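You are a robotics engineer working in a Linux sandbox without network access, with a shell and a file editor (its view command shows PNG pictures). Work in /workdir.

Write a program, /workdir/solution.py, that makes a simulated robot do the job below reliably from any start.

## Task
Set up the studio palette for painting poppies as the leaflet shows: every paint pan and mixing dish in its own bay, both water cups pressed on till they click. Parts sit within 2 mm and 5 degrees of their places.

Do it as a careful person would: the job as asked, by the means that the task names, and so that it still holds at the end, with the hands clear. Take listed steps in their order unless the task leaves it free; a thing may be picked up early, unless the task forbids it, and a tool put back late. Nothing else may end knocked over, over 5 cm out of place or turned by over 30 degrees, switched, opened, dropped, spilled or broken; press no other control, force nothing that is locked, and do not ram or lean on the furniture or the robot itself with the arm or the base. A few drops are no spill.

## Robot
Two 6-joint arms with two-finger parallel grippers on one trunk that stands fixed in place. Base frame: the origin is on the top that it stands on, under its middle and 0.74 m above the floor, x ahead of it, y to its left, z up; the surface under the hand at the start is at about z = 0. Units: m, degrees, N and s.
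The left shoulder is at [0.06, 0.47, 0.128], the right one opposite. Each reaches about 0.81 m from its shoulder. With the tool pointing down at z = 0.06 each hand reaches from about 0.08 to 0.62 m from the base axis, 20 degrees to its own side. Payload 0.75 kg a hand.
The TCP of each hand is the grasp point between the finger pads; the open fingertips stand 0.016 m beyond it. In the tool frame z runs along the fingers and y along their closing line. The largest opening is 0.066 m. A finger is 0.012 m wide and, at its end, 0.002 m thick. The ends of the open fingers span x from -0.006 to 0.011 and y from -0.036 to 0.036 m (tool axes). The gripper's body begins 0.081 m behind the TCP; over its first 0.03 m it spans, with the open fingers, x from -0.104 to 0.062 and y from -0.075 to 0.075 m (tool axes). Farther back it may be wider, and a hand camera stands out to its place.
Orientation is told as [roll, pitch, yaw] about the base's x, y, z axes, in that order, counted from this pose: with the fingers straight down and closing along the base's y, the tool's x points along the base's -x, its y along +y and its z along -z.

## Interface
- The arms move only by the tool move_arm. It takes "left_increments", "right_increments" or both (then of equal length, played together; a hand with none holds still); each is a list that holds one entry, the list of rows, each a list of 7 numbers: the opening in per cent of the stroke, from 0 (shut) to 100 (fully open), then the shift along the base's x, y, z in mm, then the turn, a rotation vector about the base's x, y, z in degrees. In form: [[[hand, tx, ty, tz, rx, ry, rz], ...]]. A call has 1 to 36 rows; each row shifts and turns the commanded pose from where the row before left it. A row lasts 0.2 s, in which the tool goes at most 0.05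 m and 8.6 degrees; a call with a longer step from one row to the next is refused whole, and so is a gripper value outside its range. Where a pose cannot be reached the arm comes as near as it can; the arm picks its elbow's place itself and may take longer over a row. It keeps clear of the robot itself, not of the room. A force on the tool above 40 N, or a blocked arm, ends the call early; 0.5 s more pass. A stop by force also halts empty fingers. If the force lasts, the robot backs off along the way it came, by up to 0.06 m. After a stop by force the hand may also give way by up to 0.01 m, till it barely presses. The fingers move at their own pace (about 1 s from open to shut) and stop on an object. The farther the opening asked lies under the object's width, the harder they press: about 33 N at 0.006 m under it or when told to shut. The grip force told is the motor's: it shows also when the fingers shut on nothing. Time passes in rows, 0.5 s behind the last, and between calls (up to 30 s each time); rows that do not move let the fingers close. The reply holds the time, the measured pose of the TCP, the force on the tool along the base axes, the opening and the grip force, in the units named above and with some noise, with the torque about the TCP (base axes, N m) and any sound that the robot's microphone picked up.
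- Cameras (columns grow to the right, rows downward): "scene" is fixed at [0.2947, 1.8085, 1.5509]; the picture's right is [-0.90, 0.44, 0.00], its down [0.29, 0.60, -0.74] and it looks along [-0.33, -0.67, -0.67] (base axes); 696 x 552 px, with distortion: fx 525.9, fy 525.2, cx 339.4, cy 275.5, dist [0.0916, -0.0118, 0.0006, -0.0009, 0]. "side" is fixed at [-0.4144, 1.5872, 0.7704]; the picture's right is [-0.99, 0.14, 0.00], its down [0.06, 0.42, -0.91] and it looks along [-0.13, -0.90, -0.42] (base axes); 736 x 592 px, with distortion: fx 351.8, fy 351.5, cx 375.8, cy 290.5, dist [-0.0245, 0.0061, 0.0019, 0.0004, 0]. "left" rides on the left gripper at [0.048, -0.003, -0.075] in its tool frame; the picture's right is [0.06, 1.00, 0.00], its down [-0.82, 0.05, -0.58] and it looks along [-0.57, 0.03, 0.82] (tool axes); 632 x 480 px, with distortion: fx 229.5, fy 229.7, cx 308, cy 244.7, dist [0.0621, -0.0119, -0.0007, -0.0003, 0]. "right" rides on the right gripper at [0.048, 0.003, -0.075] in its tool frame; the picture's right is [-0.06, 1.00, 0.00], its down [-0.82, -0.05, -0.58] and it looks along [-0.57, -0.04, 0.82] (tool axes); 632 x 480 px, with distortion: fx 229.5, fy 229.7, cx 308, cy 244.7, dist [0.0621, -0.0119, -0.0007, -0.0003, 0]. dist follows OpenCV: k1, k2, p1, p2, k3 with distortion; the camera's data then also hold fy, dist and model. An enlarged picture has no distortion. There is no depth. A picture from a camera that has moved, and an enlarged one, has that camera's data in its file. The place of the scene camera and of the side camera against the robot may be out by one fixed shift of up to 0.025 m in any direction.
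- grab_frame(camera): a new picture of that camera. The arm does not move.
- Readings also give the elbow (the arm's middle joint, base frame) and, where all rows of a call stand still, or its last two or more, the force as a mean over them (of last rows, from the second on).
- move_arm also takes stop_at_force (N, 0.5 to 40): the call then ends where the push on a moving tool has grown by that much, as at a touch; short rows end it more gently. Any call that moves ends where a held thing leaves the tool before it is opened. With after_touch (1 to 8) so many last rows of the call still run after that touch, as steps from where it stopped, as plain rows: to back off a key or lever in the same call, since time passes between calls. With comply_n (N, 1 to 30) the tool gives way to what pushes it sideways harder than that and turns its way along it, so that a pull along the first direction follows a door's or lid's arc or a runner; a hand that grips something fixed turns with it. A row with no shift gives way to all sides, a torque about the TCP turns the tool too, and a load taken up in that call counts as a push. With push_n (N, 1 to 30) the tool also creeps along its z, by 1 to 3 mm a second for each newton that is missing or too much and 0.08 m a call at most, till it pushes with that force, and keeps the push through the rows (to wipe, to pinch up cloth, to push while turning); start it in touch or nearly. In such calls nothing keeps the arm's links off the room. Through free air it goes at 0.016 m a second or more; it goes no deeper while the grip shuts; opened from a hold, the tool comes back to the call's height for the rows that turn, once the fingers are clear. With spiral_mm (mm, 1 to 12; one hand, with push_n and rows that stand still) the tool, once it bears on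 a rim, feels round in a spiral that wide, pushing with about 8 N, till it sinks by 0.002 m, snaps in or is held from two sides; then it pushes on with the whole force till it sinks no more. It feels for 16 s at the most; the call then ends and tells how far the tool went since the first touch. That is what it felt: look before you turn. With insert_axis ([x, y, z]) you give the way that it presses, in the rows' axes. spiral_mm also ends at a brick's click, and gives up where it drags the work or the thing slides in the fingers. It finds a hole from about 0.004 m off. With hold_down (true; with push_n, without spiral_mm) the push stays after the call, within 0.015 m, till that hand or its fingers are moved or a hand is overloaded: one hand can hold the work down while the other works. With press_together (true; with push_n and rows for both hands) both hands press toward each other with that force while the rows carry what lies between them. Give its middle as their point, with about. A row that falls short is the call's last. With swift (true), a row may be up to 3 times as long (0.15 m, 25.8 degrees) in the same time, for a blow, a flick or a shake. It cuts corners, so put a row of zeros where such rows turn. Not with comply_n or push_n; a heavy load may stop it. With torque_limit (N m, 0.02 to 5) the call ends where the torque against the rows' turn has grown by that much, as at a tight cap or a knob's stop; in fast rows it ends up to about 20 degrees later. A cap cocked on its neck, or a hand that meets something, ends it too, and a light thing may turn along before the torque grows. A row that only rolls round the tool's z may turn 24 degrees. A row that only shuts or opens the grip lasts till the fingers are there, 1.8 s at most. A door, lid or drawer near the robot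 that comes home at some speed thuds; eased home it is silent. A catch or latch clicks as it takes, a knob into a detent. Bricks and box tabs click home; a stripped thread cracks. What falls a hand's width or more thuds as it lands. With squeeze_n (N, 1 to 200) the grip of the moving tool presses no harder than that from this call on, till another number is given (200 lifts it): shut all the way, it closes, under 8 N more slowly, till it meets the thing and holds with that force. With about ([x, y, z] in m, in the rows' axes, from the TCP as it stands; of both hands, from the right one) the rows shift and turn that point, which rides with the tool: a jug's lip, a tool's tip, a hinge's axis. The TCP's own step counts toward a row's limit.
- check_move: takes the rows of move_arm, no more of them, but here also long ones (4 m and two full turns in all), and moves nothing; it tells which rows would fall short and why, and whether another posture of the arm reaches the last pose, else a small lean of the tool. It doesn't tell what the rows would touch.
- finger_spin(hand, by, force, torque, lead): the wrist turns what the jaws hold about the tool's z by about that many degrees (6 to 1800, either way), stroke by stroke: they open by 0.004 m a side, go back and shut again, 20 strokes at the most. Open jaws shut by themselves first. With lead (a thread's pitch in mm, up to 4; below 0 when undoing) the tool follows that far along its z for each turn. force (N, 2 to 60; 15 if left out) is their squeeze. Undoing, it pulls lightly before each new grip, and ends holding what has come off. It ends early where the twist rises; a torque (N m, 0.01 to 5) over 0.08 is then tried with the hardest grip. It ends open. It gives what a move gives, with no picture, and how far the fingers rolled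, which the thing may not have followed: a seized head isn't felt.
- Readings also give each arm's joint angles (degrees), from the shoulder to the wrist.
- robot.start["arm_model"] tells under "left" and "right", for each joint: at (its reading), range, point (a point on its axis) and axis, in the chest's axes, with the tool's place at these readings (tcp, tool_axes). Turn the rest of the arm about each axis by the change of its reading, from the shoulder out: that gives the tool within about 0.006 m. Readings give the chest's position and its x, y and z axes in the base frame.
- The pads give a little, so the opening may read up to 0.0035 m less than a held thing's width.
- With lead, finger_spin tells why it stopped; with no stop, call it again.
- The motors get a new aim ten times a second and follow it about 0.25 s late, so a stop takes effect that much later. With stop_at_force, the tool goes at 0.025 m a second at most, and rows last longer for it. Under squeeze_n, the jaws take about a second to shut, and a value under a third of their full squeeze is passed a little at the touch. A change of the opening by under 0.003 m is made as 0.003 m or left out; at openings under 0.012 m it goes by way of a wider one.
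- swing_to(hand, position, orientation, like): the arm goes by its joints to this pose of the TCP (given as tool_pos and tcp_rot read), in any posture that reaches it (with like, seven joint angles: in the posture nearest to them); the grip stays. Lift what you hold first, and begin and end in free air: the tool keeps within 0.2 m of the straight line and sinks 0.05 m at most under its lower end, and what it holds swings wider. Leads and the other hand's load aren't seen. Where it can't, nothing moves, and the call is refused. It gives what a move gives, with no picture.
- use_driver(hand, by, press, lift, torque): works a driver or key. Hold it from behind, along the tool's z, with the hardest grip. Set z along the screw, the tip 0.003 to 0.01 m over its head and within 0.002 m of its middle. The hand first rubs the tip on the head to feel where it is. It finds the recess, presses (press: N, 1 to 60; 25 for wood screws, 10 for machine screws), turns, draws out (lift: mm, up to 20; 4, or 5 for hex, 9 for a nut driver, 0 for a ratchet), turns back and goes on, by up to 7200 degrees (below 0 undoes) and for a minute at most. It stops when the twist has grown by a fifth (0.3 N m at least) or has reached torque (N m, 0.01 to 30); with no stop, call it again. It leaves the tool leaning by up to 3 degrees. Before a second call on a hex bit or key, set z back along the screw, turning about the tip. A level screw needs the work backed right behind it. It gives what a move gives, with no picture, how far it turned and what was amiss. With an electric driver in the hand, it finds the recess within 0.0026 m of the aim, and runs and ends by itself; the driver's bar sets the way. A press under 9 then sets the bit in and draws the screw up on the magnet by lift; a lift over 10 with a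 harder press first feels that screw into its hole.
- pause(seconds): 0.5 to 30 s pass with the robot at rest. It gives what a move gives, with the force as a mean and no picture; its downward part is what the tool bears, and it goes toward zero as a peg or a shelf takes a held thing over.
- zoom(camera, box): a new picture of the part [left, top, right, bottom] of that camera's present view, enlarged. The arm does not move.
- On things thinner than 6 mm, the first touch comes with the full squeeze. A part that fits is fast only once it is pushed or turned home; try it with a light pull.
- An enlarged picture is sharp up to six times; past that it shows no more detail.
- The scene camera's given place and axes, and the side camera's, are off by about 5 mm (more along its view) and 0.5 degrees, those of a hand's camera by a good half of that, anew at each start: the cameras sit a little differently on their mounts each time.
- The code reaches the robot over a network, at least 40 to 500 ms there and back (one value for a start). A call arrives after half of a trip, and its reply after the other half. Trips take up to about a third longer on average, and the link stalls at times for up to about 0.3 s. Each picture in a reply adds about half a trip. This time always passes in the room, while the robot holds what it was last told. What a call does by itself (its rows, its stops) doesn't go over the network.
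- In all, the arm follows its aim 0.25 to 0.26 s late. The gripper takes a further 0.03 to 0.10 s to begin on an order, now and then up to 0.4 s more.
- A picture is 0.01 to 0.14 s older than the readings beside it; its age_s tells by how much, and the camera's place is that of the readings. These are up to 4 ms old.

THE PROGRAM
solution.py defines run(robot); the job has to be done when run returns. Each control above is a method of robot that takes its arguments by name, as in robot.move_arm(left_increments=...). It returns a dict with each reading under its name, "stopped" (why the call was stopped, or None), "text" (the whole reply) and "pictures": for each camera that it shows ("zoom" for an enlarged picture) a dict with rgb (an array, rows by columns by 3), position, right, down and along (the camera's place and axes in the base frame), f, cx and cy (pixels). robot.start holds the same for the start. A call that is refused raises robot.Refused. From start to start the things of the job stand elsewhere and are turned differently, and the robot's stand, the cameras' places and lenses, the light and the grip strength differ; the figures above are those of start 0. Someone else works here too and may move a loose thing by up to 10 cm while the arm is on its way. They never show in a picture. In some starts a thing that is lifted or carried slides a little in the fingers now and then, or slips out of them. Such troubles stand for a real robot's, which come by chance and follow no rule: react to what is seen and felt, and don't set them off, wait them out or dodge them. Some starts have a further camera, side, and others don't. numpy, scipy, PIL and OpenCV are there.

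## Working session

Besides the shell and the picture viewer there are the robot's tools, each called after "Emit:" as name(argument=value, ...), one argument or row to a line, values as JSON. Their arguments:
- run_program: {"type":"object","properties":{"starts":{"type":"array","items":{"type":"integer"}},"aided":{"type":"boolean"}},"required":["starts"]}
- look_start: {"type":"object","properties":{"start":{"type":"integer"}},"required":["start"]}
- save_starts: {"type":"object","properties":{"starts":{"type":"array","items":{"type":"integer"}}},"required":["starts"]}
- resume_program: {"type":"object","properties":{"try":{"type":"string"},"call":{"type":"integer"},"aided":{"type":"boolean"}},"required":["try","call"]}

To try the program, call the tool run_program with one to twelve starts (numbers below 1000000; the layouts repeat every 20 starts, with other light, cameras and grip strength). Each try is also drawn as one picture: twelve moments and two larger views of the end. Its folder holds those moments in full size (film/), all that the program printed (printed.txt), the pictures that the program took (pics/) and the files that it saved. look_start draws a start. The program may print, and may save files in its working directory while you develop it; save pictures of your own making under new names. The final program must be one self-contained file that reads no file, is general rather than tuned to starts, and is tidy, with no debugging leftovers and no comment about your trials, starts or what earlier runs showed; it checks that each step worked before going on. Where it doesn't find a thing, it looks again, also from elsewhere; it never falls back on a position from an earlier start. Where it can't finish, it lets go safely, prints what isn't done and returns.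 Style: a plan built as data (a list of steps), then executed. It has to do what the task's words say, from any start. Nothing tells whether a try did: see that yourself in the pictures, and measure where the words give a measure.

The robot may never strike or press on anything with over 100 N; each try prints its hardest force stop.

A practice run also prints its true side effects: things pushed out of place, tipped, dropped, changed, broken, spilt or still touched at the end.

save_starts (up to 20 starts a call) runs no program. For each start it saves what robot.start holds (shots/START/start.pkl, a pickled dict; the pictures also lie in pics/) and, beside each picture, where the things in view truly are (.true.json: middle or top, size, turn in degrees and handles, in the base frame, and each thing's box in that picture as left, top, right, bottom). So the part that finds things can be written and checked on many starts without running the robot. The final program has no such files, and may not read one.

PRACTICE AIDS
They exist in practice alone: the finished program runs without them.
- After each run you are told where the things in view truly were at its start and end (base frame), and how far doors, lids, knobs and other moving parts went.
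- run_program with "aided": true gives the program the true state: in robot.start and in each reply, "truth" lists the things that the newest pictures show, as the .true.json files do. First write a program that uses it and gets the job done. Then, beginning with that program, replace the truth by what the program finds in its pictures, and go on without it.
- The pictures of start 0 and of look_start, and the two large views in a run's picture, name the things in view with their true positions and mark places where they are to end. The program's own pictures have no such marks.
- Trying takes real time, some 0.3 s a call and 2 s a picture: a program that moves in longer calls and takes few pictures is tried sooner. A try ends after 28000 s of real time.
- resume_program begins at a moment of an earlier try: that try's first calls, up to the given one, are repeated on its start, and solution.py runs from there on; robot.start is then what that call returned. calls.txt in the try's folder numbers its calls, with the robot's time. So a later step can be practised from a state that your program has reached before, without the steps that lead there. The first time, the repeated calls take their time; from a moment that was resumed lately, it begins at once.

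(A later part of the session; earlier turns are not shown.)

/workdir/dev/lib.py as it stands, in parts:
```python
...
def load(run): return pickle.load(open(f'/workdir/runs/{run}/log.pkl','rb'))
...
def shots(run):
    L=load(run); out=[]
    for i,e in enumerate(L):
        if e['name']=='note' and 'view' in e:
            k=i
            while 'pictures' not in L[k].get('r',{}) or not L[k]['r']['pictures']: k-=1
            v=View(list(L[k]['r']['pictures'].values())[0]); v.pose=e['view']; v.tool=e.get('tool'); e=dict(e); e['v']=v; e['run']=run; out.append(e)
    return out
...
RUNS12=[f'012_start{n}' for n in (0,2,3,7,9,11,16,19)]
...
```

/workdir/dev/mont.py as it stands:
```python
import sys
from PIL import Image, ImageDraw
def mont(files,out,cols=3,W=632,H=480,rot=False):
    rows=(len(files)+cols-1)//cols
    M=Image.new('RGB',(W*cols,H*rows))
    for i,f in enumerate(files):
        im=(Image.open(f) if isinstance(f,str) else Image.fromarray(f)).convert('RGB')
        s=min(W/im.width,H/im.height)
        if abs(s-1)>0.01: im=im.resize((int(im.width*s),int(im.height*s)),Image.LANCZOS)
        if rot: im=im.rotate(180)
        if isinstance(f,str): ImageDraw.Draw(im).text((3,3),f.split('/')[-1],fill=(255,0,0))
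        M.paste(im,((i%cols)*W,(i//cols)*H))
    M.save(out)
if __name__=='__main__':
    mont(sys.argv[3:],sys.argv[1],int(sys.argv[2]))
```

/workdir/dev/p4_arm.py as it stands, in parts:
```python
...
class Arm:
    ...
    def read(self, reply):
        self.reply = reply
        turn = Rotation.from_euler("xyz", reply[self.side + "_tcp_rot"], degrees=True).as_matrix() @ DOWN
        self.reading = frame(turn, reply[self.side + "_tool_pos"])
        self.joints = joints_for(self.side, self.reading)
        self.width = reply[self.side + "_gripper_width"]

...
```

```bash
cd /workdir/dev; cat p5_chart.py; cat build.sh logwrap.py ecommon.py lib.py
```

```text
# ---------------------------------------------------------------- the table from above

CELL = 2 * MM
CORNER, CELLS = np.array([-0.04, -0.72]), (661, 421)
GROUND = np.dstack([np.indices(CELLS)[::-1].transpose(1, 2, 0) * CELL + CORNER, np.zeros(CELLS)])
MIDDLE = shift(*GROUND[CELLS[0] // 2, CELLS[1] // 2])
POSTS = [(SHOULDER["left"][:2], 0.075, 0.2), (SHOULDER["right"][:2], 0.075, 0.2), (np.zeros(2), 0.03, 1.0)]
LEAFLET_SIZE, LEAFLET_LEAN = (0.195, 0.42, 0.27), 27 * DEG
TALL = 1.0


def cells_of(points):
    column, row = np.moveaxis(np.round((points[..., :2] - CORNER) / CELL).astype(int), -1, 0)
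    return row.clip(0, CELLS[0] - 1), column.clip(0, CELLS[1] - 1)


def area(pose, corners, margin=0.0):
    """The cells under a level shape."""
    mask = np.zeros(CELLS, np.uint8)
    cv2.fillConvexPoly(mask, np.round((apply(pose, corners)[:, :2] - CORNER) / CELL * 16).astype(np.int32), 1, shift=4)
    return widened(mask, margin) > 0


def widened(image, margin):
    return cv2.dilate(image, cv2.getStructuringElement(cv2.MORPH_ELLIPSE, (2 * round(margin / CELL) + 1,) * 2))


def palette_area(palette, margin=0.0):
    return area(palette, np.array([[1, 1, 0], [1, -1, 0], [-1, -1, 0], [-1, 1, 0]]) * [*PALETTE_SIZE, 0] / 2, margin)


def median(layers):
    """Over the first axis, leaving out what is not a number."""
    count, ordered = np.isfinite(layers).sum(0)[None], np.sort(layers, 0)
    return sum(np.take_along_axis(ordered, np.maximum(k, 0), 0)[0] for k in ((count - 1) // 2, count // 2)) / 2


def table_tint(views):
    """The hue that one camera gives to the bare table."""
    flats = [view.flatten(view.colour, shift(0.3, 0), (0.2, 0.45), 8 * MM) for view in views]
    return np.median(np.concatenate([hue(flat[valid]) for flat, valid in flats]), 0)


def against_table(view):
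    """The picture's colours, counted from that of the bare table."""
    flat, valid = view.flatten(view.colour, shift(*view.pose[:2, 3]), (0.3, 0.3), 8 * MM)
    colours = flat[valid] - view.tint
    bare = np.argsort(np.linalg.norm(hue(colours), axis=1))[:1 + len(colours) // 3]
    return (view.colour - view.tint - np.median(colours[bare])).astype(np.float32)


class Chart:
    """Several views laid over each other on a level plane at that height."""

    def __init__(self, views, height):
        layers = []
        for view in views:
            flat, valid = view.flatten(against_table(view), MIDDLE @ shift(z=height), MIDDLE[:2, 3] - CORNER, CELL)
            valid &= np.linalg.norm(GROUND[..., :2] - view.pose[:2, 3], axis=2) < 1.2 * view.pose[2, 3]
            layers.append(np.where(valid[..., None], flat, np.nan))
        colour = median(np.array(layers))
        self.valid = np.isfinite(colour[..., 0])
        self.colour = np.nan_to_num(colour).astype(np.float32)
        self.light = self.colour.mean(2)
        self.vivid = np.linalg.norm(hue(self.colour), axis=2)

    def mean(self, pose, size):
        """The colour of a rectangle."""
        grid = np.stack([*np.meshgrid(*(np.linspace(-s / 2, s / 2, 9) for s in size)), np.zeros((9, 9))], -1)
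        return self.colour[cells_of(apply(pose, grid))].mean((0, 1))

    def find(self, image, outline, turns, keep, where):
        border = outline.cells(CELL)
        found = matches(np.pad(image, border, "edge"), np.pad(self.valid & where, border), outline, CELL, turns, keep)
        return [(score, MIDDLE @ pose) for score, pose in found]


def spaced(found, gap, taken=()):
    """Of finds in the order of their merit, those that keep that gap from all better ones and from the taken."""
    kept = []
    for score, pose in found:
        if all(apart(pose, other) > gap for other in [*taken, *(pose for _, pose in kept)]):
            kept.append((score, pose))
    return kept


def paired(parts, poses, costs, limit):
    """Give each part the pose that suits it, at the least cost for all."""
    costs = np.minimum(np.reshape(costs, (len(parts), len(poses))), limit)
    return {parts[i]: poses[k] for i, k in zip(*linear_sum_assignment(costs)) if costs[i, k] < limit}


def find_cups(chart, cups, where):
    blue = np.exp(-(np.linalg.norm(hue(chart.colour - cups[0].colour), axis=2) / 0.2) ** 2) * (chart.light < -0.4)
    blue = cv2.GaussianBlur((blue * where).astype(np.float32), (0, 0), 6)
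    peaks = np.argwhere((blue == ndimage.maximum_filter(blue, 15)) & (blue > 0.4))
    poses = [shift(*GROUND[tuple(peak)]) for peak in peaks]
    return paired(cups, poses, [[apart(cup.pose, pose) for pose in poses] for cup in cups], 2.0)


def find_pans(chart, pans, where):
    found = chart.find(0.7 * chart.light - chart.vivid, rectangle((0.0235, 0.0335), 0, CELL, CELL),
                       np.arange(0, 180, 6) * DEG, 60, where)
    found = [(score, pose) for score, pose in spaced(found, 0.02) if score > 0.4]
    colours = [chart.mean(pose, (0.012, 0.02)) for _, pose in found]
    costs = [[colour_gap(colour, pan.colour) + 1 - score for colour, (score, _) in zip(colours, found)] for pan in pans]
    return paired(pans, [pose for _, pose in found], costs, 0.85)


def colour_gap(seen, paint):
    """How unlike a paint a colour is; the paint may shine, which makes it paler."""
    shining = np.log(np.exp(paint) + np.linspace(-0.02, 0.3, 17)[:, None])
    return np.min(np.linalg.norm(hue(seen - shining), axis=1) + 0.4 * np.abs((seen - shining).mean(1)))


def find_dishes(chart, dishes, where):
    rim = rectangle((0.0746, 0.0486), 0, CELL, 4 * MM) + rectangle((0.0834, 0.0574), 0, CELL, 4 * MM, outward=-1)
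    found = spaced(chart.find(chart.light, rim, np.arange(0, 180, 3) * DEG, 20, where), 0.05)
    result = {}
    for dish in dishes:
        def cost(score, pose):
            stains = np.array([chart.mean(pose @ shift(x), (0.014, 0.02)) for x in (-0.024, 0, 0.024)])
            return 2 * np.linalg.norm(hue(stains) - dish.colour) + 0.6 - score

        choices = [(cost(score, pose @ level(0, 0, turn)), pose @ level(0, 0, turn))
                   for score, pose in found for turn in (0, math.pi)]
        least, pose = min(choices, key=lambda choice: choice[0], default=(math.inf, None))
        if least < 0.5:
            result[dish] = pose
    return result


def find_parts(chart, parts, where):
    """The poses of those parts that the chart shows within where."""
    found = {}
    for kind, finder in ((Cup, find_cups), (Pan, find_pans), (Dish, find_dishes)):
        wanted = [part for part in parts if isinstance(part, kind)]
        found.update(finder(chart, wanted, where) if wanted else {})
        for part, pose in found.items():
            where = where & ~area(pose, part.footprint(), 4 * MM * (kind is Cup))
    return found


def find_walls(chart):
    """Heights: tall from where the table ends, at the back and at both sides."""
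    heights, other = np.zeros(CELLS, np.float32), chart.colour[..., 0] - chart.colour[..., 2] > 0.07
    ahead = (GROUND[..., 0] > 0.2) & chart.valid
    for along, axis in ((GROUND[..., 0], 0), (GROUND[..., 1], 1), (-GROUND[..., 1], 1)):
        share = (other & ahead).sum(axis) / np.maximum(ahead.sum(axis), 50)
        lines = along.mean(axis)
        ends = lines[(share > 0.85) & (lines > 0.5)]
        heights[along > ends.min(initial=math.inf) - 6 * MM] = TALL
    return heights


def find_leaflets(chart, where):
    """Heights: the slopes of the leaflets that stand on the table."""
    paper = 0.15 * (np.clip((chart.colour[..., 0] - chart.colour[..., 2]) / 0.08, 0, 1) + np.clip(chart.light / 0.2, -1, 1))
    foot = rectangle((0.06, LEAFLET_SIZE[1]), 0, CELL, CELL, (0.03, 0), outward=-1)
    found = chart.find(paper, foot.only(foot.normals[:, 0] > -0.5), np.arange(-15, 15.1, 0.75) * DEG, 12, where)
    heights = np.zeros(CELLS, np.float32)
    for score, pose in spaced(found, LEAFLET_SIZE[1]):
        x, y, _ = np.moveaxis(apply(inverse(pose), GROUND), -1, 0)
        under = (x > 0) & (x < LEAFLET_SIZE[0]) & (np.abs(y) < LEAFLET_SIZE[1] / 2 + CELL) & (score > 0.36)
        heights[under] = np.minimum(x[under] / math.tan(LEAFLET_LEAN), LEAFLET_SIZE[2]) + MM
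    return heights


def find_clutter(views, chart, where):
    """Heights: how far up the other coloured things reach, as nearly all views agree."""
    feet = ndimage.binary_opening((chart.vivid > 0.15) & where, np.ones((4, 4)))
    near = (widened(feet.astype(np.uint8), 0.02) > 0) & where
    levels = np.arange(0.01, 0.25, 0.005)
    points = GROUND[near][:, None] + levels[:, None] * [0, 0, 1]
    seen, hits = np.zeros(points.shape[:2]), np.zeros(points.shape[:2])
    for view in views:
        vivid = np.linalg.norm(hue(cv2.GaussianBlur(view.colour, (0, 0), 0.7) - view.tint), axis=2) > 0.15
        pixels = view.pixels(points)
        shown = view.shows(pixels)
        column, row = np.round(pixels[shown]).astype(int).T
        seen += shown
        hits[shown] += cv2.dilate(vivid.astype(np.uint8), np.ones((3, 3), np.uint8))[row, column]
    heights = np.zeros(CELLS, np.float32)
    heights[near] = np.where((seen >= 4) & (hits >= 0.8 * seen), levels + 0.01, 0).max(1)
    return heights
#!/bin/sh
cd /workdir; cat dev/p1_geom.py dev/p2_vision.py dev/p3_things.py dev/p4_arm.py dev/logwrap.py "$@" > solution.py; python3 -m py_compile solution.py

# ---- development only
import pickle, time
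LOG = []
class Logged:
    def __init__(s, robot):
        s._r = robot; s.start = robot.start; s.Refused = robot.Refused; s.truth = {}; s.n = 0; s.tag = None; s.keep = True
    def __getattr__(s, name):
        def call(**k):
            r = getattr(s._r, name)(**k); s.n += 1
            LOG.append(dict(n=s.n, name=name, k=k, tag=s.tag, r=r if s.keep else {a: b for a, b in r.items() if a != 'pictures'}))
            if r.get('stopped'): print('  STOPPED', s.n, r['stopped'])
            if r.get('truth'): s.truth = r['truth']
            return r
        return call
def note(*a): print(*[np.round(x, 2) if isinstance(x, (np.ndarray, float)) else x for x in a])
def mmdeg(M): return to_vector(M) / ([MM] * 3 + [DEG] * 3)
def keep(**k): LOG.append(dict(name='note', **k))
def save(): pickle.dump(LOG, open('log.pkl', 'wb'))
np.set_printoptions(suppress=True, linewidth=200)
def park(side): return frame(facing(0), (0.33, 0.44 if side == 'left' else -0.44, 0.25))
def calib(arm, pal, doubt=1e-5):
    sh = SHOULDER[arm.side]; d = pal[:3, 3] - sh; az = math.atan2(d[1], d[0]); far = math.hypot(*d[:2]); sg = 1 if arm.side == 'left' else -1
    sights = []
    for back, daz, z, dyaw, aside in ((.16, 0, .40, 0, 0), (.12, 8, .36, 55, 15), (.10, -8, .36, -55, -15), (.27, 0, .36, -35, 10), (.27, -12, .34, 35, -15), (.08, 0, .34, 100, 0), (.2,-20,.40,-90,0)):
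        r = np.clip(far - back, .25, math.sqrt(.575 ** 2 - (z - sh[2]) ** 2)); a = az - sg * daz * DEG
        pose = aimed(np.array([sh[0] + r * math.cos(a), sh[1] + r * math.sin(a), z]), pal[:3, 3], az + sg * dyaw * DEG, sg * aside * DEG, arm.camera)
        arm.sweep(pose, rest=2); v = arm.look(); keep(view=v.pose, joints=v.joints, side=arm.side, what='calib'); f = find_palette(v, pal, (.05, .05), np.arange(-12, 13, 3) * DEG)
        if f.share > .85 and f.count > 250: sights.append((v.joints, inverse(v.pose) @ f.pose)); pal, res = arm.calibrate(sights, pal, doubt)
        else: note('bad view', f.count, f.share)
    note(arm.side, 'errors', arm.errors / DEG, 'mount', mmdeg(arm.mount), 'res', res, 'play', arm.play / DEG, 'bias', arm.bias / DEG)
    return pal
def setup(robot):
    arms = {s: Arm(robot, s) for s in ('left', 'right')}
    t = [t for t in robot.start['truth'] if t['name'] == 'studio palette'][0]
    pal = level(*t['centre'][:2], t['yaw'] * DEG)
    for a in arms.values():
        a.swing(park(a.side))
    return arms, pal
def truth_pose(robot, name):
    t = [t for t in robot.start['truth'] if t['name'].startswith(name)][0]
    return level(*t['centre'][:2], t['yaw'] * DEG)
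def grip(tilt, flip=0, tip=0.0078):
    R = facing(flip * math.pi, tilt)
    return frame(R, np.array([0, 0, tip + 0.005 * abs(math.sin(tilt))]) - R @ [0.003, 0, 0.016])
def okq(arm, pose):
    q = arm.solve(pose) / DEG
    if (SHOULDER[arm.side] + rz(q[0] * DEG) @ ry(q[1] * DEG) @ [0, 0, .3])[1] < -.545: return False
    return q[2] > 42 and 12 < q[4] < 120 and abs(q[3]) < 100 and abs(q[5]) < 165
def pan_outline(view, pose):
    o = rectangle((0.033, 0.023)[::-1], 0.016, 0.7 * MM, 2.5 * MM)
    eye = apply(inverse(pose), view.pose[:3, 3])
    o.points[((eye - o.points) * o.normals).sum(1) < 0, 2] = 0.015
    return o
def pale(view): return view.rgb.min(2) / np.percentile(view.rgb.min(2), 90)
FLAT = [.02, .02, .001, .3 * DEG, .3 * DEG, .3]
def see_pan(view, pose, slack, reaches=(3 * MM, 2 * MM, MM, .5 * MM)):
    return track(view, pale(view), pan_outline(view, pose), pose, slack, reaches)
import sys,pickle,time,json,glob,os
exec(''.join(open(f).read() for f in sorted(glob.glob('/workdir/dev/p[0-9]_*.py'))))
np.set_printoptions(suppress=True,linewidth=250,precision=2)
sys.path.insert(0,'/workdir/dev')
from mont import mont
ALL=pickle.load(open('/workdir/dev/layouts.pkl','rb'))
def load(run): return pickle.load(open(f'/workdir/runs/{run}/log.pkl','rb'))
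def tpose(n,name):
    t=[t for t in ALL[n%20] if t['name'].startswith(name)][0]; return level(*t['centre'][:2],t['yaw']*DEG)
def mmdeg(M): return to_vector(M)/([MM]*3+[DEG]*3)
def shots(run):
    L=load(run); out=[]
    for i,e in enumerate(L):
        if e['name']=='note' and 'view' in e:
            k=i
            while 'pictures' not in L[k].get('r',{}) or not L[k]['r']['pictures']: k-=1
            v=View(list(L[k]['r']['pictures'].values())[0]); v.pose=e['view']; v.tool=e.get('tool'); e=dict(e); e['v']=v; e['run']=run; out.append(e)
    return out
def survey_views(run,kinds=('calib','survey')):
    L=load(run); cal={e['cal'][0]:e['cal'] for e in L if 'cal' in e}; pal=[e['pal'] for e in L if 'cal' in e][-1]; out=[]
    for e in shots(run):
        if e['what'] in kinds:
            s,base,err,mount,cam=cal[e['side']]; v=e['v']
            if 'joints' in e: v.tool=base@tool_at(s,e['joints']+err); v.pose=v.tool@cam@mount
            out.append(v)
    return out,pal
RUNS12=[f'012_start{n}' for n in (0,2,3,7,9,11,16,19)]
def prepared(run):
    V,pal=survey_views(run); L=load(run); sides=[e['side'] for e in shots(run) if e['what'] in('calib','survey')]
    for s in set(sides):
        W=[v for v,t in zip(V,sides) if t==s]; tint=table_tint(W)
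        for v in W: v.tint=tint
    n=int(run.split('start')[1]); g=pal@inverse(tpose(n,'studio'))
    return V,pal,[(t['name'],g@level(*t['centre'][:2],t['yaw']*DEG)) for t in ALL[n%20]]
def picture(ch): return np.ascontiguousarray((np.exp(ch.colour)*150*ch.valid[...,None]).clip(0,255).astype(np.uint8).transpose(1,0,2)[::-1,::-1])
```

```bash
cd /workdir/dev; cat e8.py; echo ------; cat t14.py; echo -----; cat e9.py; echo ----; cat e7.py
```

```text
def lookout(side, x, y, yaw, tilt):
    s = 1 if side == 'left' else -1
    return frame(facing(s * yaw * DEG, tilt * DEG), (x, s * y, 0.3))
LOOKOUTS = [(.36, .15, 0, 0), (.47, .2, 0, 15), (.46, .4, 0, 15), (.34, .44, -90, -12), (.34, .27, -90, 0), (.32, .1, -90, 0), (.17, .2, 0, -5), (.3, .33, 0, 0)]
def run(robot):
    robot = Logged(robot)
    try:
        arms = {s: Arm(robot, s) for s in ('left', 'right')}
        for a in arms.values(): a.swing(frame(facing(0), (0.33, 0.44 if a.side == 'left' else -0.44, 0.3)))
        A = arms['right']; pal = None
        for k in range(len(LOOKOUTS)):
            A.sweep(lookout('right', *LOOKOUTS[k]), rest=2); v = A.look(); t0 = time.time()
            f = find_palette(v, shift(.35, -.05), (.25, .33), np.arange(0, 360, 4) * DEG); note('wide', k, f.count, f.share, time.time() - t0); keep(view=v.pose, joints=v.joints, side='right', what='wide')
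            if f.share > .8 and f.count > 250:
                pal, _ = A.calibrate([(v.joints, inverse(v.pose) @ f.pose)], level(*f.pose[:2, 3], yaw_of(f.pose)), .05); break
        note('first', mmdeg(inverse(truth_pose(robot, 'studio')) @ pal))
        for s in ('right', 'left'):
            A = arms[s]; pal = calib(A, pal, .05 if s == 'right' else 0); keep(cal=(A.side, A.base, A.errors, A.mount, A.camera), pal=pal)
            for k, o in enumerate(LOOKOUTS):
                A.sweep(lookout(s, *o), rest=2); v = A.look(); keep(view=v.pose, joints=v.joints, side=s, what='survey', k=k)
            if s == 'left':
                A.sweep(frame(facing(0, 60 * DEG), (.42, .1, .3)), rest=2); v = A.look(); keep(view=v.pose, side=s, what='leaflet')
            A.sweep(frame(facing(0), (0.33, 0.44 if s == 'left' else -0.44, 0.3)))
        note('final', mmdeg(inverse(truth_pose(robot, 'studio')) @ pal))
    finally: save()
------
exec(open('dev/lib.py').read())
ims=[]; FIX={}
for run in RUNS12:
    V,pal,T=prepared(run); t0=time.time(); ch=Chart(V,.016); low=Chart(V,0); parts=leaflet_parts()
    for p in parts: p.pose=p.seat(pal)
    off=~palette_area(pal,4*MM); fixed=np.maximum(find_walls(low),find_leaflets(low,off))
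    F=find_parts(ch,parts,off&(fixed==0)); where=off&(widened(fixed,.01)==0)
    for p,P in F.items(): where&=~area(P,p.footprint(),.015)
    fixed=np.maximum(fixed,find_clutter(V,low,where)); FIX[run]=(fixed,pal,T)
    o=[]
    for p in parts:
        key=p.name.split()[0] if 'cup' not in p.name else 'clip'; c=[P for n,P in T if n.startswith(key)]
        if p not in F: o.append('MISS '+p.name); continue
        P=min(c,key=lambda P:apart(P,F[p])); o.append(f'{apart(P,F[p])/MM:.0f}/{wrap(yaw_of(P)-yaw_of(F[p]),p.period*DEG)/DEG*(p.period>15):.0f}')
    print(run,' '.join(o),round(time.time()-t0,1))
    for n,P in T:
        if 'leaflet' in n:
            L=P@level(0,-0.0965,math.pi/2); pts=apply(L,np.array([[x,y,0] for y in(-.15,0,.15) for x in(.02,)])); print('   leaflet edge error mm',(fixed[cells_of(pts)]*math.tan(LEAFLET_LEAN)-.02)/MM)
        if 'stem' in n: print('   stem',n,widened(fixed,.004)[cells_of(P[:3,3])])
    im=picture(low); h=np.ascontiguousarray(fixed.T[::-1,::-1]); c=cv2.applyColorMap((h/.27*255).clip(0,255).astype(np.uint8),cv2.COLORMAP_JET)[...,::-1]; im[h>0]=(.3*im[h>0]+.7*c[h>0]); ims.append(im)
pickle.dump(FIX,open('dev/fixed.pkl','wb'))
mont(ims,'v/a.png',3,W=661,H=421)
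-----
def run(robot):
    robot = Logged(robot)
    try:
        print({k: [j['range'] for j in v['joints']] if 'joints' in v else v for k, v in robot.start['arm_model'].items() if k == 'right'})
        arms, pal = setup(robot)
        for s, A in arms.items(): calib(A, pal); A.sweep(park(s))
        L, R = arms['left'], arms['right']
        for yaw in (-90, 0):
            L.sweep(frame(facing(yaw * DEG), (.3, .17, .15)), rest=2); c = apply(L.pose, [0, 0, -.07])
            R.sweep(frame(facing(90 * DEG, 70 * DEG), (.3, -.06, .27)), rest=2)
            for w in ((.066, .036) if yaw else (.036,)):
                L.fingers(w); L.send([L.aim] * 3); v = R.look_at(c, .11); keep(view=v.pose, tool=L.pose, what=w)
            R.sweep(frame(facing(90 * DEG, 70 * DEG), (.3, -.14, .27)))
    finally: save()
----
def see_cup(v, P):
    return track(v, v.light, circle(.01825, .0391, 90), P, [.02, .02, .5 * MM, .1 * DEG, .1 * DEG, 1e-4], (5 * MM, 3 * MM, 2 * MM, MM, .5 * MM))
def extra(A): return [l for l in A.reply['text'].split('\n') if not l.startswith(('left', 'right', 'chest', 't:'))]
def run(robot):
    robot = Logged(robot)
    try:
        arms, pal = setup(robot); A = arms['right']; s = 'right'
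        calib(A, pal); keep(cal=(A.side, A.base, A.errors, A.mount, A.camera))
        t = min((t for t in robot.start['truth'] if 'cup' in t['name']), key=lambda t: t['centre'][1])
        az = lambda p: math.atan2(p[1] + .47, p[0] - .06)
        P = level(*t['centre'][:2], az(t['centre'])); G = shift(z=.014) @ grip(10 * DEG)
        A.sweep(shift(z=.09) @ P @ G); A.line(shift(z=.06) @ P @ G, rest=2)
        v = A.look_at(P[:3, 3] + [0, 0, .03], .04); f = see_cup(v, P); note('cup', f.count, f.share, mmdeg(inverse(P) @ f.pose)); P = level(*f.pose[:2, 3], yaw_of(P))
        for z in (.012, 0): A.line(shift(z=z) @ P @ G, step=.006, rest=1)
        A.fingers(0, squeeze_n=20); A.send([A.aim] * 3); note('width', A.width * 1000, mmdeg(inverse(P @ G) @ A.pose))
        H = inverse(A.pose) @ P; H[1, 3] = 0
        v = A.look_at(P[:3, 3] + [0, 0, .03], .04); keep(view=v.pose, tool=v.tool, part=P, what='gripped', kind='cup')
        A.line(shift(z=.05) @ A.pose)
        peg = min(PEGS, key=lambda p: np.linalg.norm(apply(pal, [*p, 0]) - SHOULDER[s]))
        def seat():
            c = apply(pal, [*peg, .014]); return level(c[0], c[1], az(c), c[2])
        at = lambda x, y, z: seat() @ shift(x * MM, y * MM, z * MM) @ inverse(H)
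        def state(tag):
            note(f'  {tag:10s}', mmdeg(inverse(seat()) @ A.pose @ H), 'F', np.array(A.reply[s + '_force']), 'cmd', (A.aim[:3, 3] - A.reading[:3, 3]) / MM, 'w', A.width * 1000, extra(A))
            keep(aim=A.aim, reading=A.reading, force=A.reply.get(s + '_mean force', A.reply[s + '_force']), torque=A.reply[s + '_wrist_torque'], side=s)
        def palette():
            nonlocal pal
            v = A.look(); g = track(v, v.light, palette_outline(), pal, [.01, .01, .5 * MM, .15 * DEG, .15 * DEG, .1], (3 * MM, 1.5 * MM, .7 * MM)); note('pal', g.count, g.share, mmdeg(inverse(pal) @ g.pose)); pal = level(*g.pose[:2, 3], yaw_of(g.pose))
        A.sweep(at(0, 0, 45)); A.line(at(0, 0, 25), rest=2); palette()
        for x, y in ((5, 0), (0, 2), (-2, 0), (0, -1), (1, 0), (0, 0)):
            note('offset', x, y)
            A.line(at(x, y, 14), step=.004); A.line(at(x, y, 9), step=.002); state('above')
            A.line(at(x, y, 3), step=.002, learn=False, rest=2); state('3')
            A.line(at(x, y, -2), step=.002, learn=False, rest=2); state('-2')
            if (x, y) != (0, 0): A.line(at(x, y, 22), step=.006, rest=1); palette()
        v = A.look_at(seat()[:3, 3] + [0, 0, .02], .05); keep(view=v.pose, tool=v.tool, part=v.tool @ H, what='on', kind='cup')
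        for n in (5, 10, 15, 20, 25, 30):
            try: A.send([A.aim] * 8, push_n=n, insert_axis=[0, 0, -1])
            except Halted as e: pass
            except robot.Refused as e: note('refused', str(e)); break
            state(f'push {n}')
            if 'click' in A.reply['text']: break
        v = A.look_at(seat()[:3, 3] + [0, 0, .02], .05); keep(view=v.pose, tool=v.tool, part=v.tool @ H, what='pressed', kind='cup')
        A.fingers(.06); A.line(shift(z=.05) @ A.pose, rest=2); palette()
        v = A.look_at(seat()[:3, 3] + [0, 0, .02], .05); keep(view=v.pose, tool=v.tool, part=seat(), what='released', kind='cup'); f = track(v, v.light, circle(.01825, .0391, 90), seat(), [.02, .02, .02, .1 * DEG, .1 * DEG, 1e-4], (3 * MM, 2 * MM, MM, .5 * MM)); note('end', f.share, mmdeg(inverse(seat()) @ f.pose))
    finally: save()
```

View /workdir/v/lay.png

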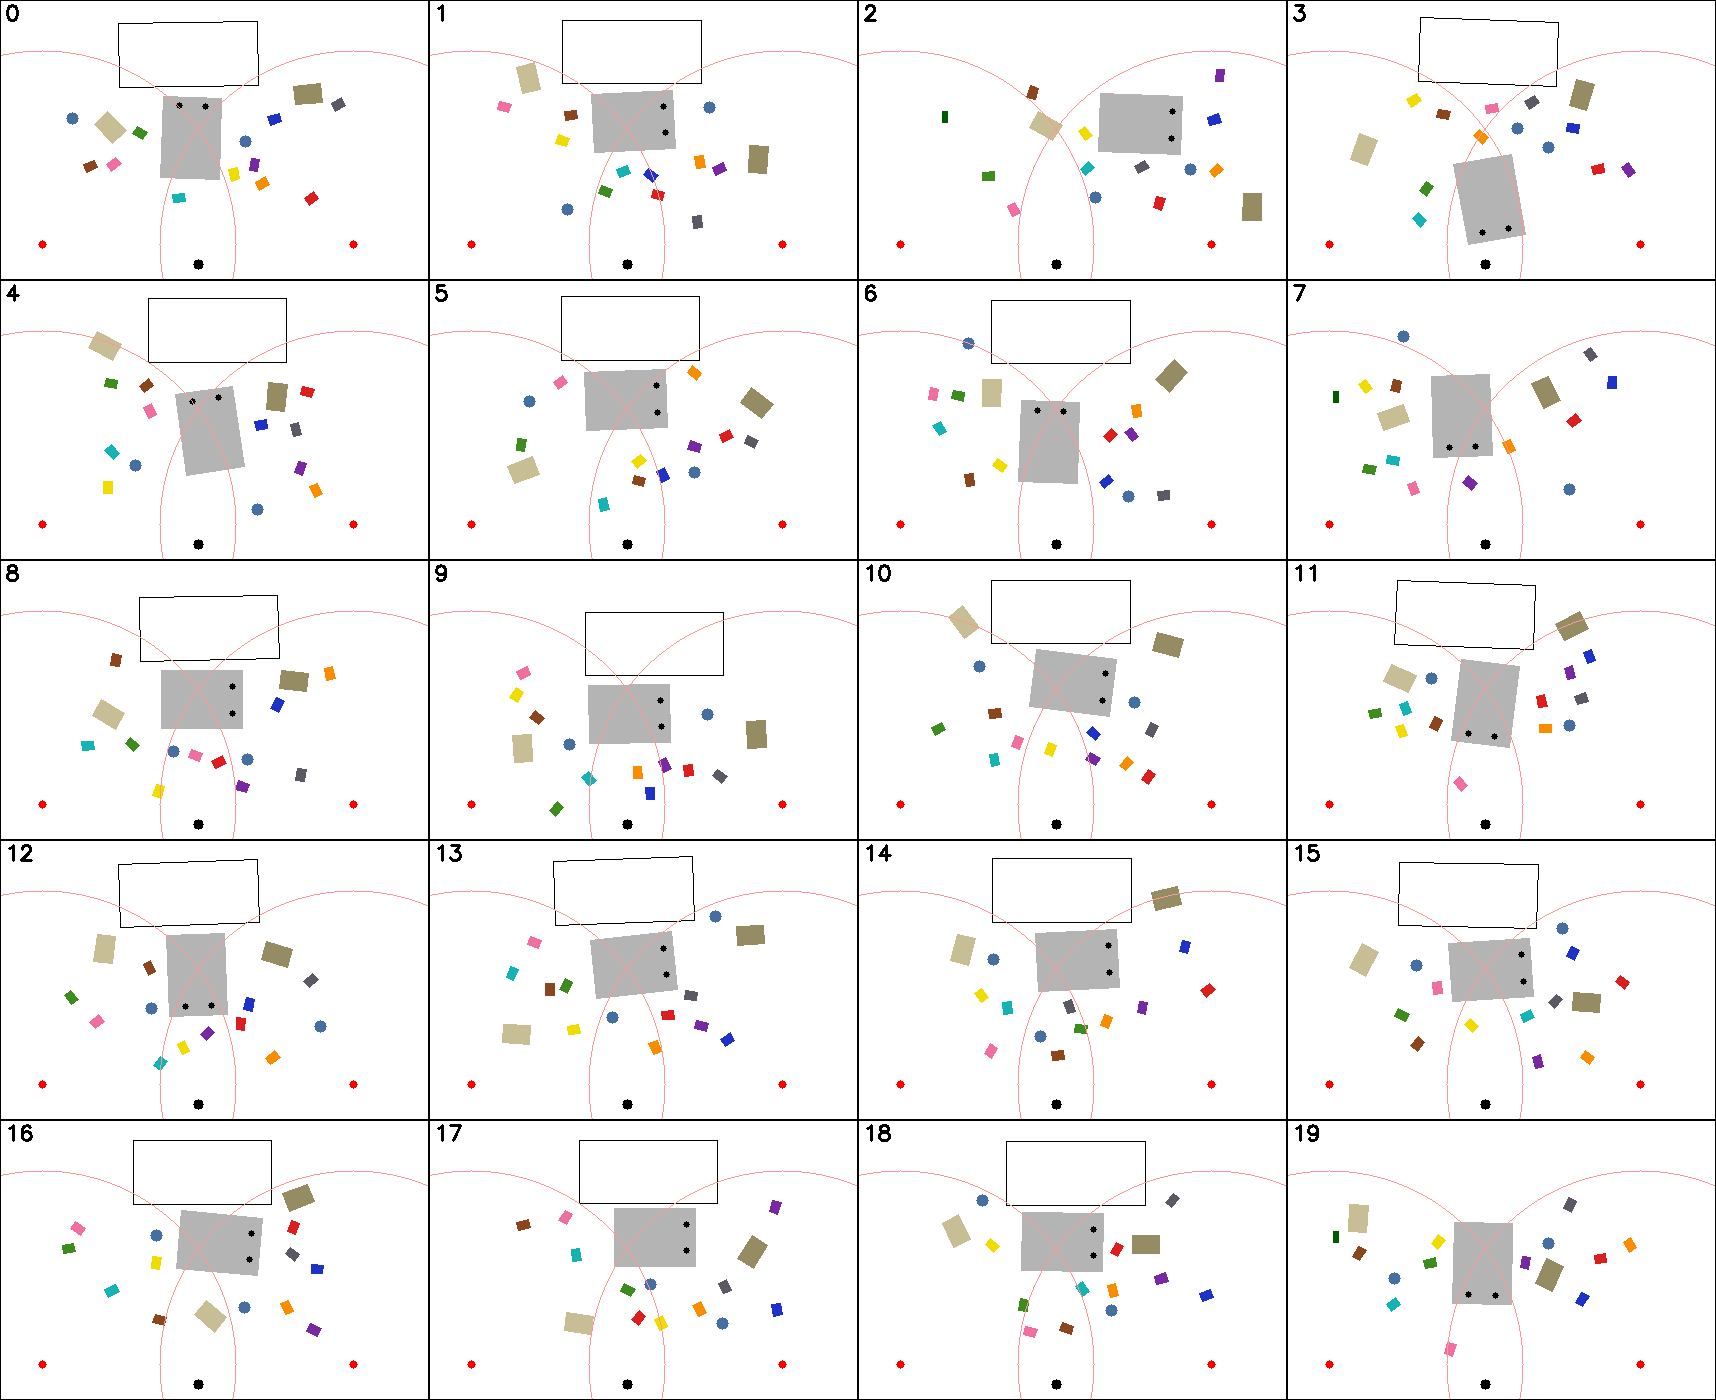

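View /workdir/start0/pics/000_scene.png

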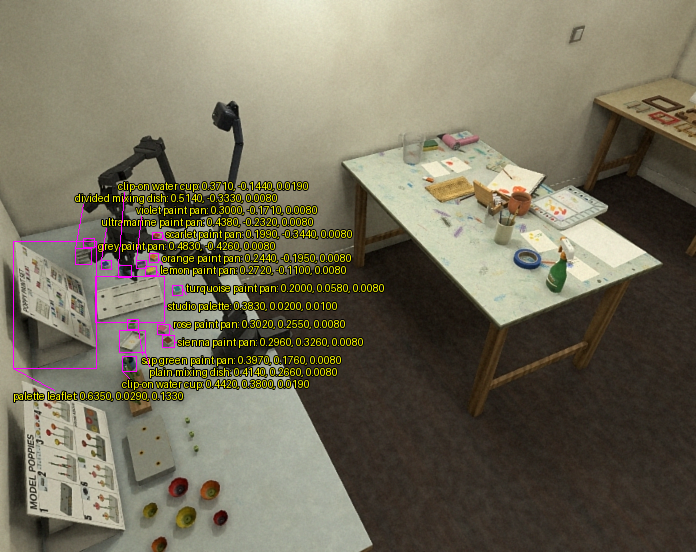

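```bash
cd /workdir; cat dev/mont.py; cat > dev/t15.py <<'E'
exec(open('dev/lib.py').read())
ims=[]
for run in RUNS12:
    for e in shots(run):
        if e['what']=='leaflet': ims.append(e['v'].rgb.astype(np.uint8))
mont(ims,'v/a.png',3,W=632,H=480)
E
python3 dev/t15.py; ls runs | head -80; ls shots | head -30
```

```text
import sys
from PIL import Image, ImageDraw
def mont(files,out,cols=3,W=632,H=480,rot=False):
    rows=(len(files)+cols-1)//cols
    M=Image.new('RGB',(W*cols,H*rows))
    for i,f in enumerate(files):
        im=(Image.open(f) if isinstance(f,str) else Image.fromarray(f)).convert('RGB')
        s=min(W/im.width,H/im.height)
        if abs(s-1)>0.01: im=im.resize((int(im.width*s),int(im.height*s)),Image.LANCZOS)
        if rot: im=im.rotate(180)
        if isinstance(f,str): ImageDraw.Draw(im).text((3,3),f.split('/')[-1],fill=(255,0,0))
        M.paste(im,((i%cols)*W,(i//cols)*H))
    M.save(out)
if __name__=='__main__':
    mont(sys.argv[3:],sys.argv[1],int(sys.argv[2]))
002_start2
003_start0
004_start6
005_start11
005_start6
005_start8
006_start11
006_start6
006_start8
007_start11
007_start8
008_start8
009_start6
009_start8
010_start12
010_start13
010_start15
011_start8
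011_start9
012_start0
012_start11
012_start16
012_start19
012_start2
012_start3
012_start7
012_start9
013_start7
0
1
10
11
12
13
14
15
16
17
18
19
2
3
4
5
6
7
8
9
```

View /workdir/v/a.png

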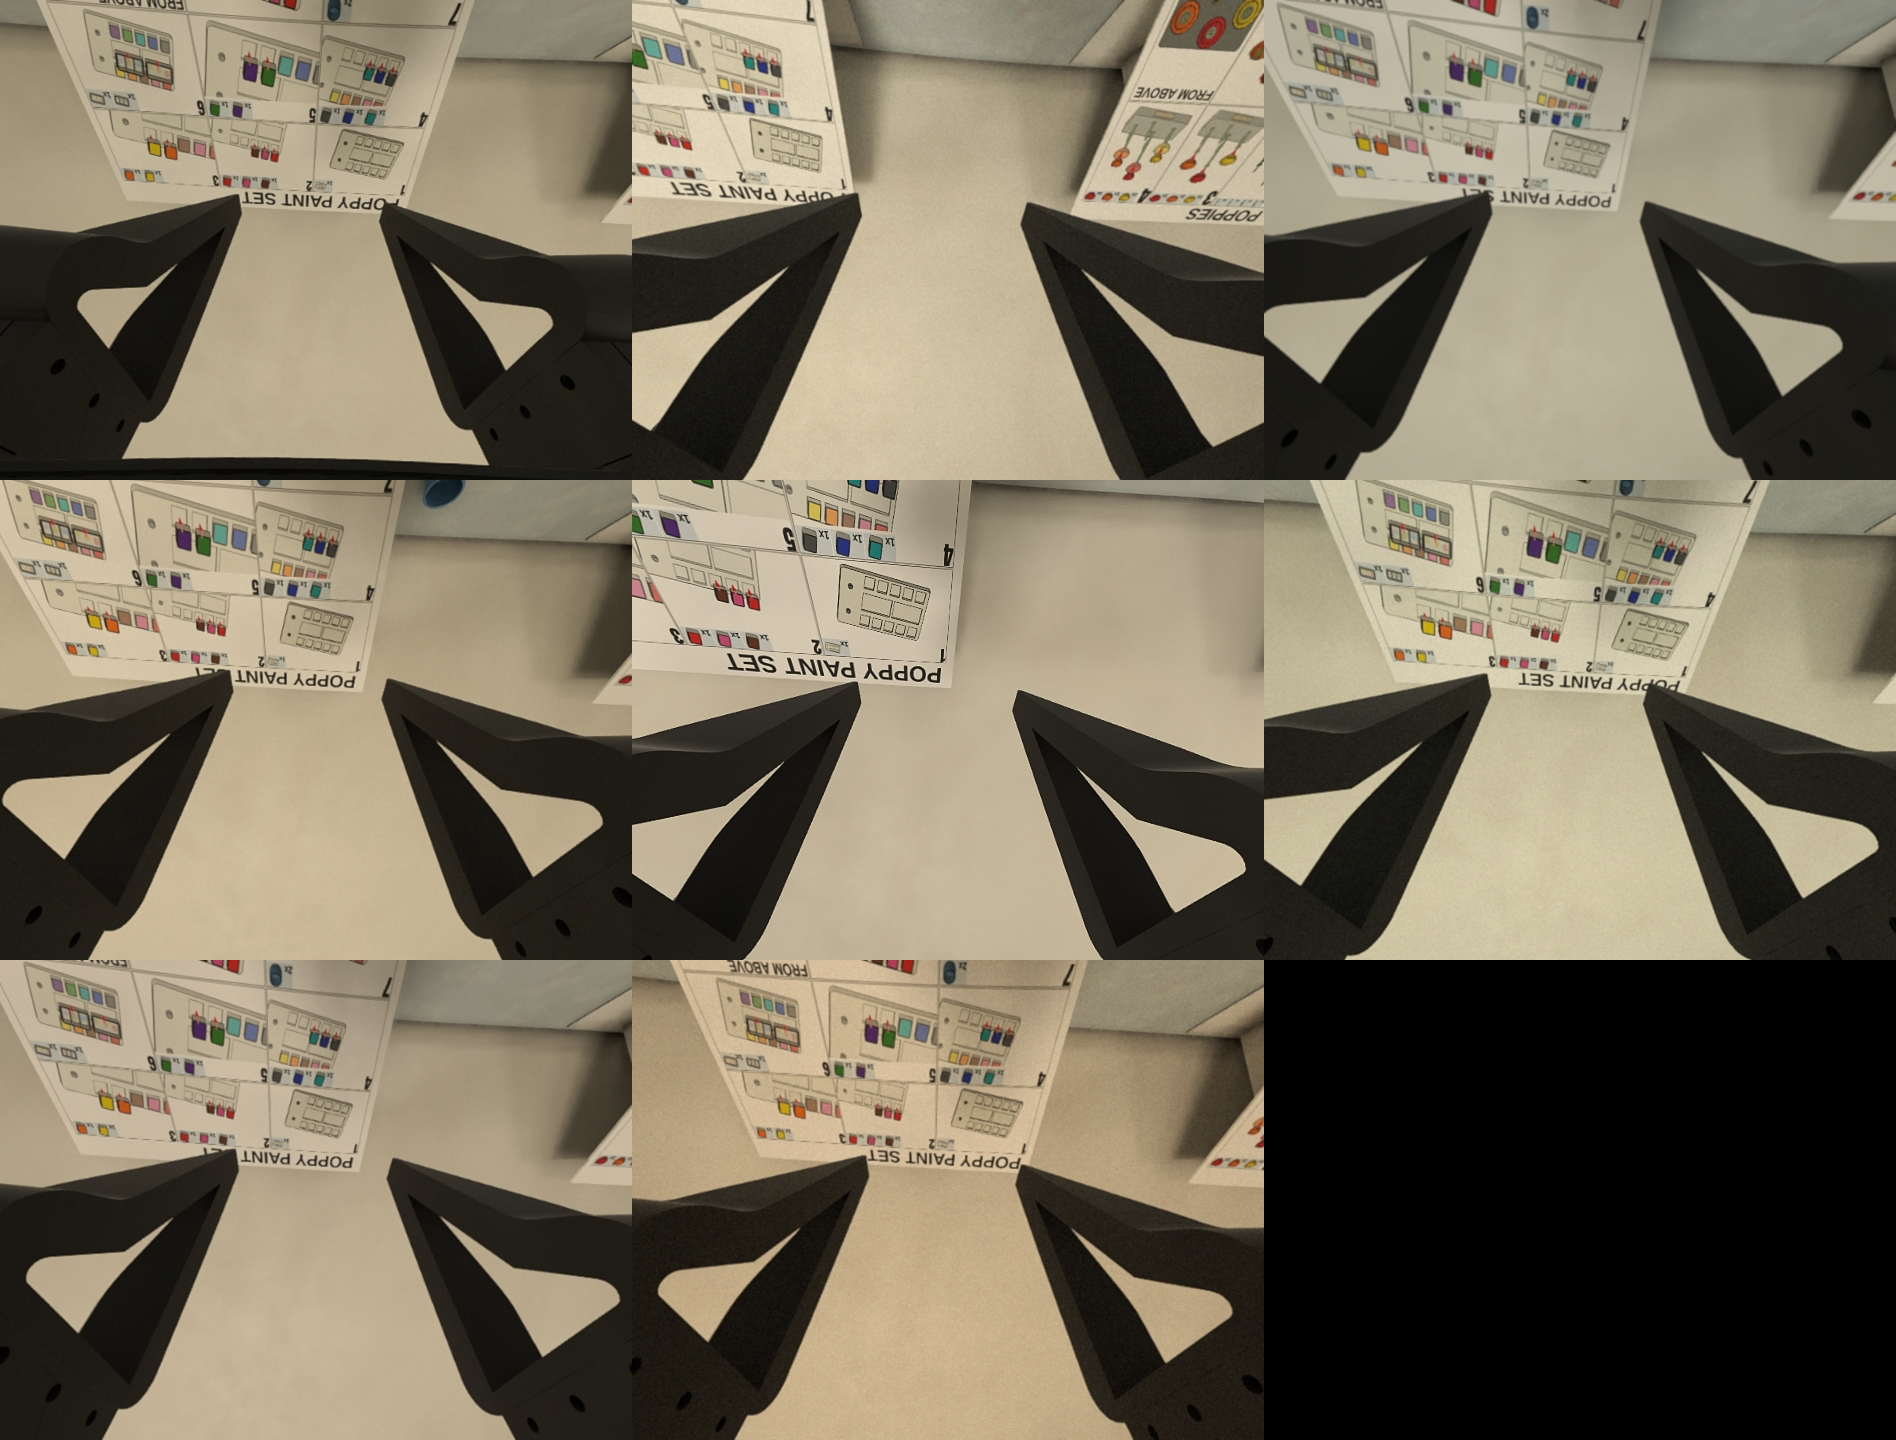

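```bash
cd /workdir; python3 - <<'E'
import pickle,numpy as np
A=pickle.load(open('dev/layouts.pkl','rb'))
for n in (0,2,7,19):
    print(n,[(t['name'],np.round(t['centre'],3).tolist(),np.round(t['size'],3).tolist(),t['yaw']) for t in A[n] if 'pan' not in t['name'] and 'dish' not in t['name'] and 'cup' not in t['name']])
import glob
for n in range(20):
    s=pickle.load(open(f'shots/{n}/start.pkl','rb'))
    from scipy.spatial.transform import Rotation as R
    o=[]
    for side in('left','right'):
        T=R.from_euler('xyz',s[side+'_tcp_rot'],degrees=True).as_matrix()@np.diag([-1,1,-1.]); p=s['pictures'][side]
        o.append((np.round(T.T@(np.array(p['position'])-s[side+'_tool_pos'])*1000,0).tolist(),np.round(T.T@p['along'],2).tolist(),round(p['f']),p['rgb'].shape))
    print(n,o[1],np.round(s['left_tool_pos'],2),np.round(s['right_tool_pos'],2),np.round(s['chest position'],3))
E
```

```text
0 [('studio palette', [0.383, 0.02, 0.01], [0.246, 0.176, 0.02], -2.0), ('palette leaflet', [0.635, 0.029, 0.133], [0.42, 0.193, 0.265], -89.0)]
2 [('studio palette', [0.425, -0.256, 0.01], [0.246, 0.176, 0.02], -92.0), ('long poppy stem', [0.446, 0.336, 0.093], [0.016, 0.032, 0.174], -90.0)]
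7 [('studio palette', [0.388, 0.071, 0.01], [0.246, 0.176, 0.02], -178.0), ('medium poppy stem', [0.446, 0.452, 0.076], [0.016, 0.032, 0.139], -90.0)]
19 [('studio palette', [0.364, 0.007, 0.01], [0.246, 0.176, 0.02], 179.0), ('medium poppy stem', [0.446, 0.452, 0.076], [0.016, 0.032, 0.139], -90.0)]
0 ([47.0, 2.0, -75.0], [-0.57, -0.04, 0.82], 230, (480, 632, 3)) [0.33 0.12 0.21] [ 0.32 -0.15  0.24] [-0.     0.     0.128]
1 ([48.0, 2.0, -75.0], [-0.57, -0.03, 0.82], 230, (480, 632, 3)) [0.35 0.04 0.21] [ 0.35 -0.23  0.21] [-0.     0.     0.128]
2 ([48.0, 4.0, -75.0], [-0.57, -0.03, 0.82], 230, (480, 632, 3)) [0.4  0.47 0.24] [ 0.36 -0.41  0.25] [-0.    -0.     0.128]
3 ([48.0, 2.0, -75.0], [-0.57, -0.03, 0.82], 230, (480, 632, 3)) [0.33 0.11 0.21] [ 0.32 -0.15  0.24] [0.    0.    0.128]
4 ([48.0, 2.0, -75.0], [-0.57, -0.03, 0.82], 230, (480, 632, 3)) [0.33 0.11 0.21] [ 0.35 -0.22  0.21] [0.    0.    0.128]
5 ([47.0, 3.0, -75.0], [-0.57, -0.03, 0.82], 230, (480, 632, 3)) [0.35 0.04 0.21] [ 0.38 -0.29  0.26] [0.    0.    0.128]
6 ([48.0, 1.0, -75.0], [-0.57, -0.03, 0.82], 230, (480, 632, 3)) [0.33 0.13 0.21] [ 0.31 -0.18  0.26] [0.    0.    0.128]
7 ([49.0, 3.0, -75.0], [-0.57, -0.03, 0.82], 230, (480, 632, 3)) [0.36 0.21 0.21] [ 0.33 -0.11  0.21] [ 0.    -0.     0.128]
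8 ([47.0, 4.0, -75.0], [-0.57, -0.03, 0.82], 230, (480, 632, 3)) [0.34 0.08 0.21] [ 0.29 -0.2   0.31] [ 0.    -0.     0.128]
9 ([46.0, 3.0, -75.0], [-0.57, -0.04, 0.82], 230, (480, 632, 3)) [0.35 0.07 0.21] [ 0.34 -0.25  0.27] [0.    0.    0.128]
10 ([48.0, 2.0, -75.0], [-0.57, -0.03, 0.82], 230, (480, 632, 3)) [0.33 0.13 0.21] [ 0.32 -0.15  0.23] [ 0.    -0.     0.128]
11 ([46.0, 3.0, -75.0], [-0.57, -0.03, 0.82], 230, (480, 632, 3)) [0.34 0.1  0.21] [ 0.33 -0.12  0.25] [0.    0.    0.128]
12 ([47.0, 2.0, -75.0], [-0.57, -0.04, 0.82], 230, (480, 632, 3)) [0.33 0.11 0.21] [ 0.33 -0.13  0.21] [-0.    -0.     0.128]
13 ([49.0, 4.0, -75.0], [-0.57, -0.03, 0.82], 230, (480, 632, 3)) [0.34 0.08 0.24] [ 0.36 -0.22  0.21] [0.    0.    0.128]
14 ([49.0, 2.0, -75.0], [-0.57, -0.03, 0.82], 230, (480, 632, 3)) [0.28 0.05 0.26] [ 0.29 -0.2   0.29] [ 0.    -0.     0.128]
15 ([47.0, 4.0, -75.0], [-0.58, -0.04, 0.82], 230, (480, 632, 3)) [0.32 0.14 0.21] [ 0.36 -0.21  0.21] [0.    0.    0.128]
16 ([47.0, 2.0, -75.0], [-0.57, -0.03, 0.82], 230, (480, 632, 3)) [0.33 0.13 0.21] [ 0.38 -0.18  0.21] [0.    0.    0.128]
17 ([48.0, 4.0, -75.0], [-0.57, -0.03, 0.82], 230, (480, 632, 3)) [0.34 0.08 0.21] [ 0.35 -0.22  0.24] [-0.    -0.     0.128]
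18 ([48.0, 2.0, -75.0], [-0.57, -0.03, 0.82], 230, (480, 632, 3)) [0.29 0.01 0.21] [ 0.42 -0.29  0.21] [-0.    -0.     0.128]
19 ([47.0, 2.0, -75.0], [-0.57, -0.03, 0.82], 230, (480, 632, 3)) [0.36 0.2  0.21] [ 0.38 -0.17  0.21] [ 0.    -0.     0.128]
```

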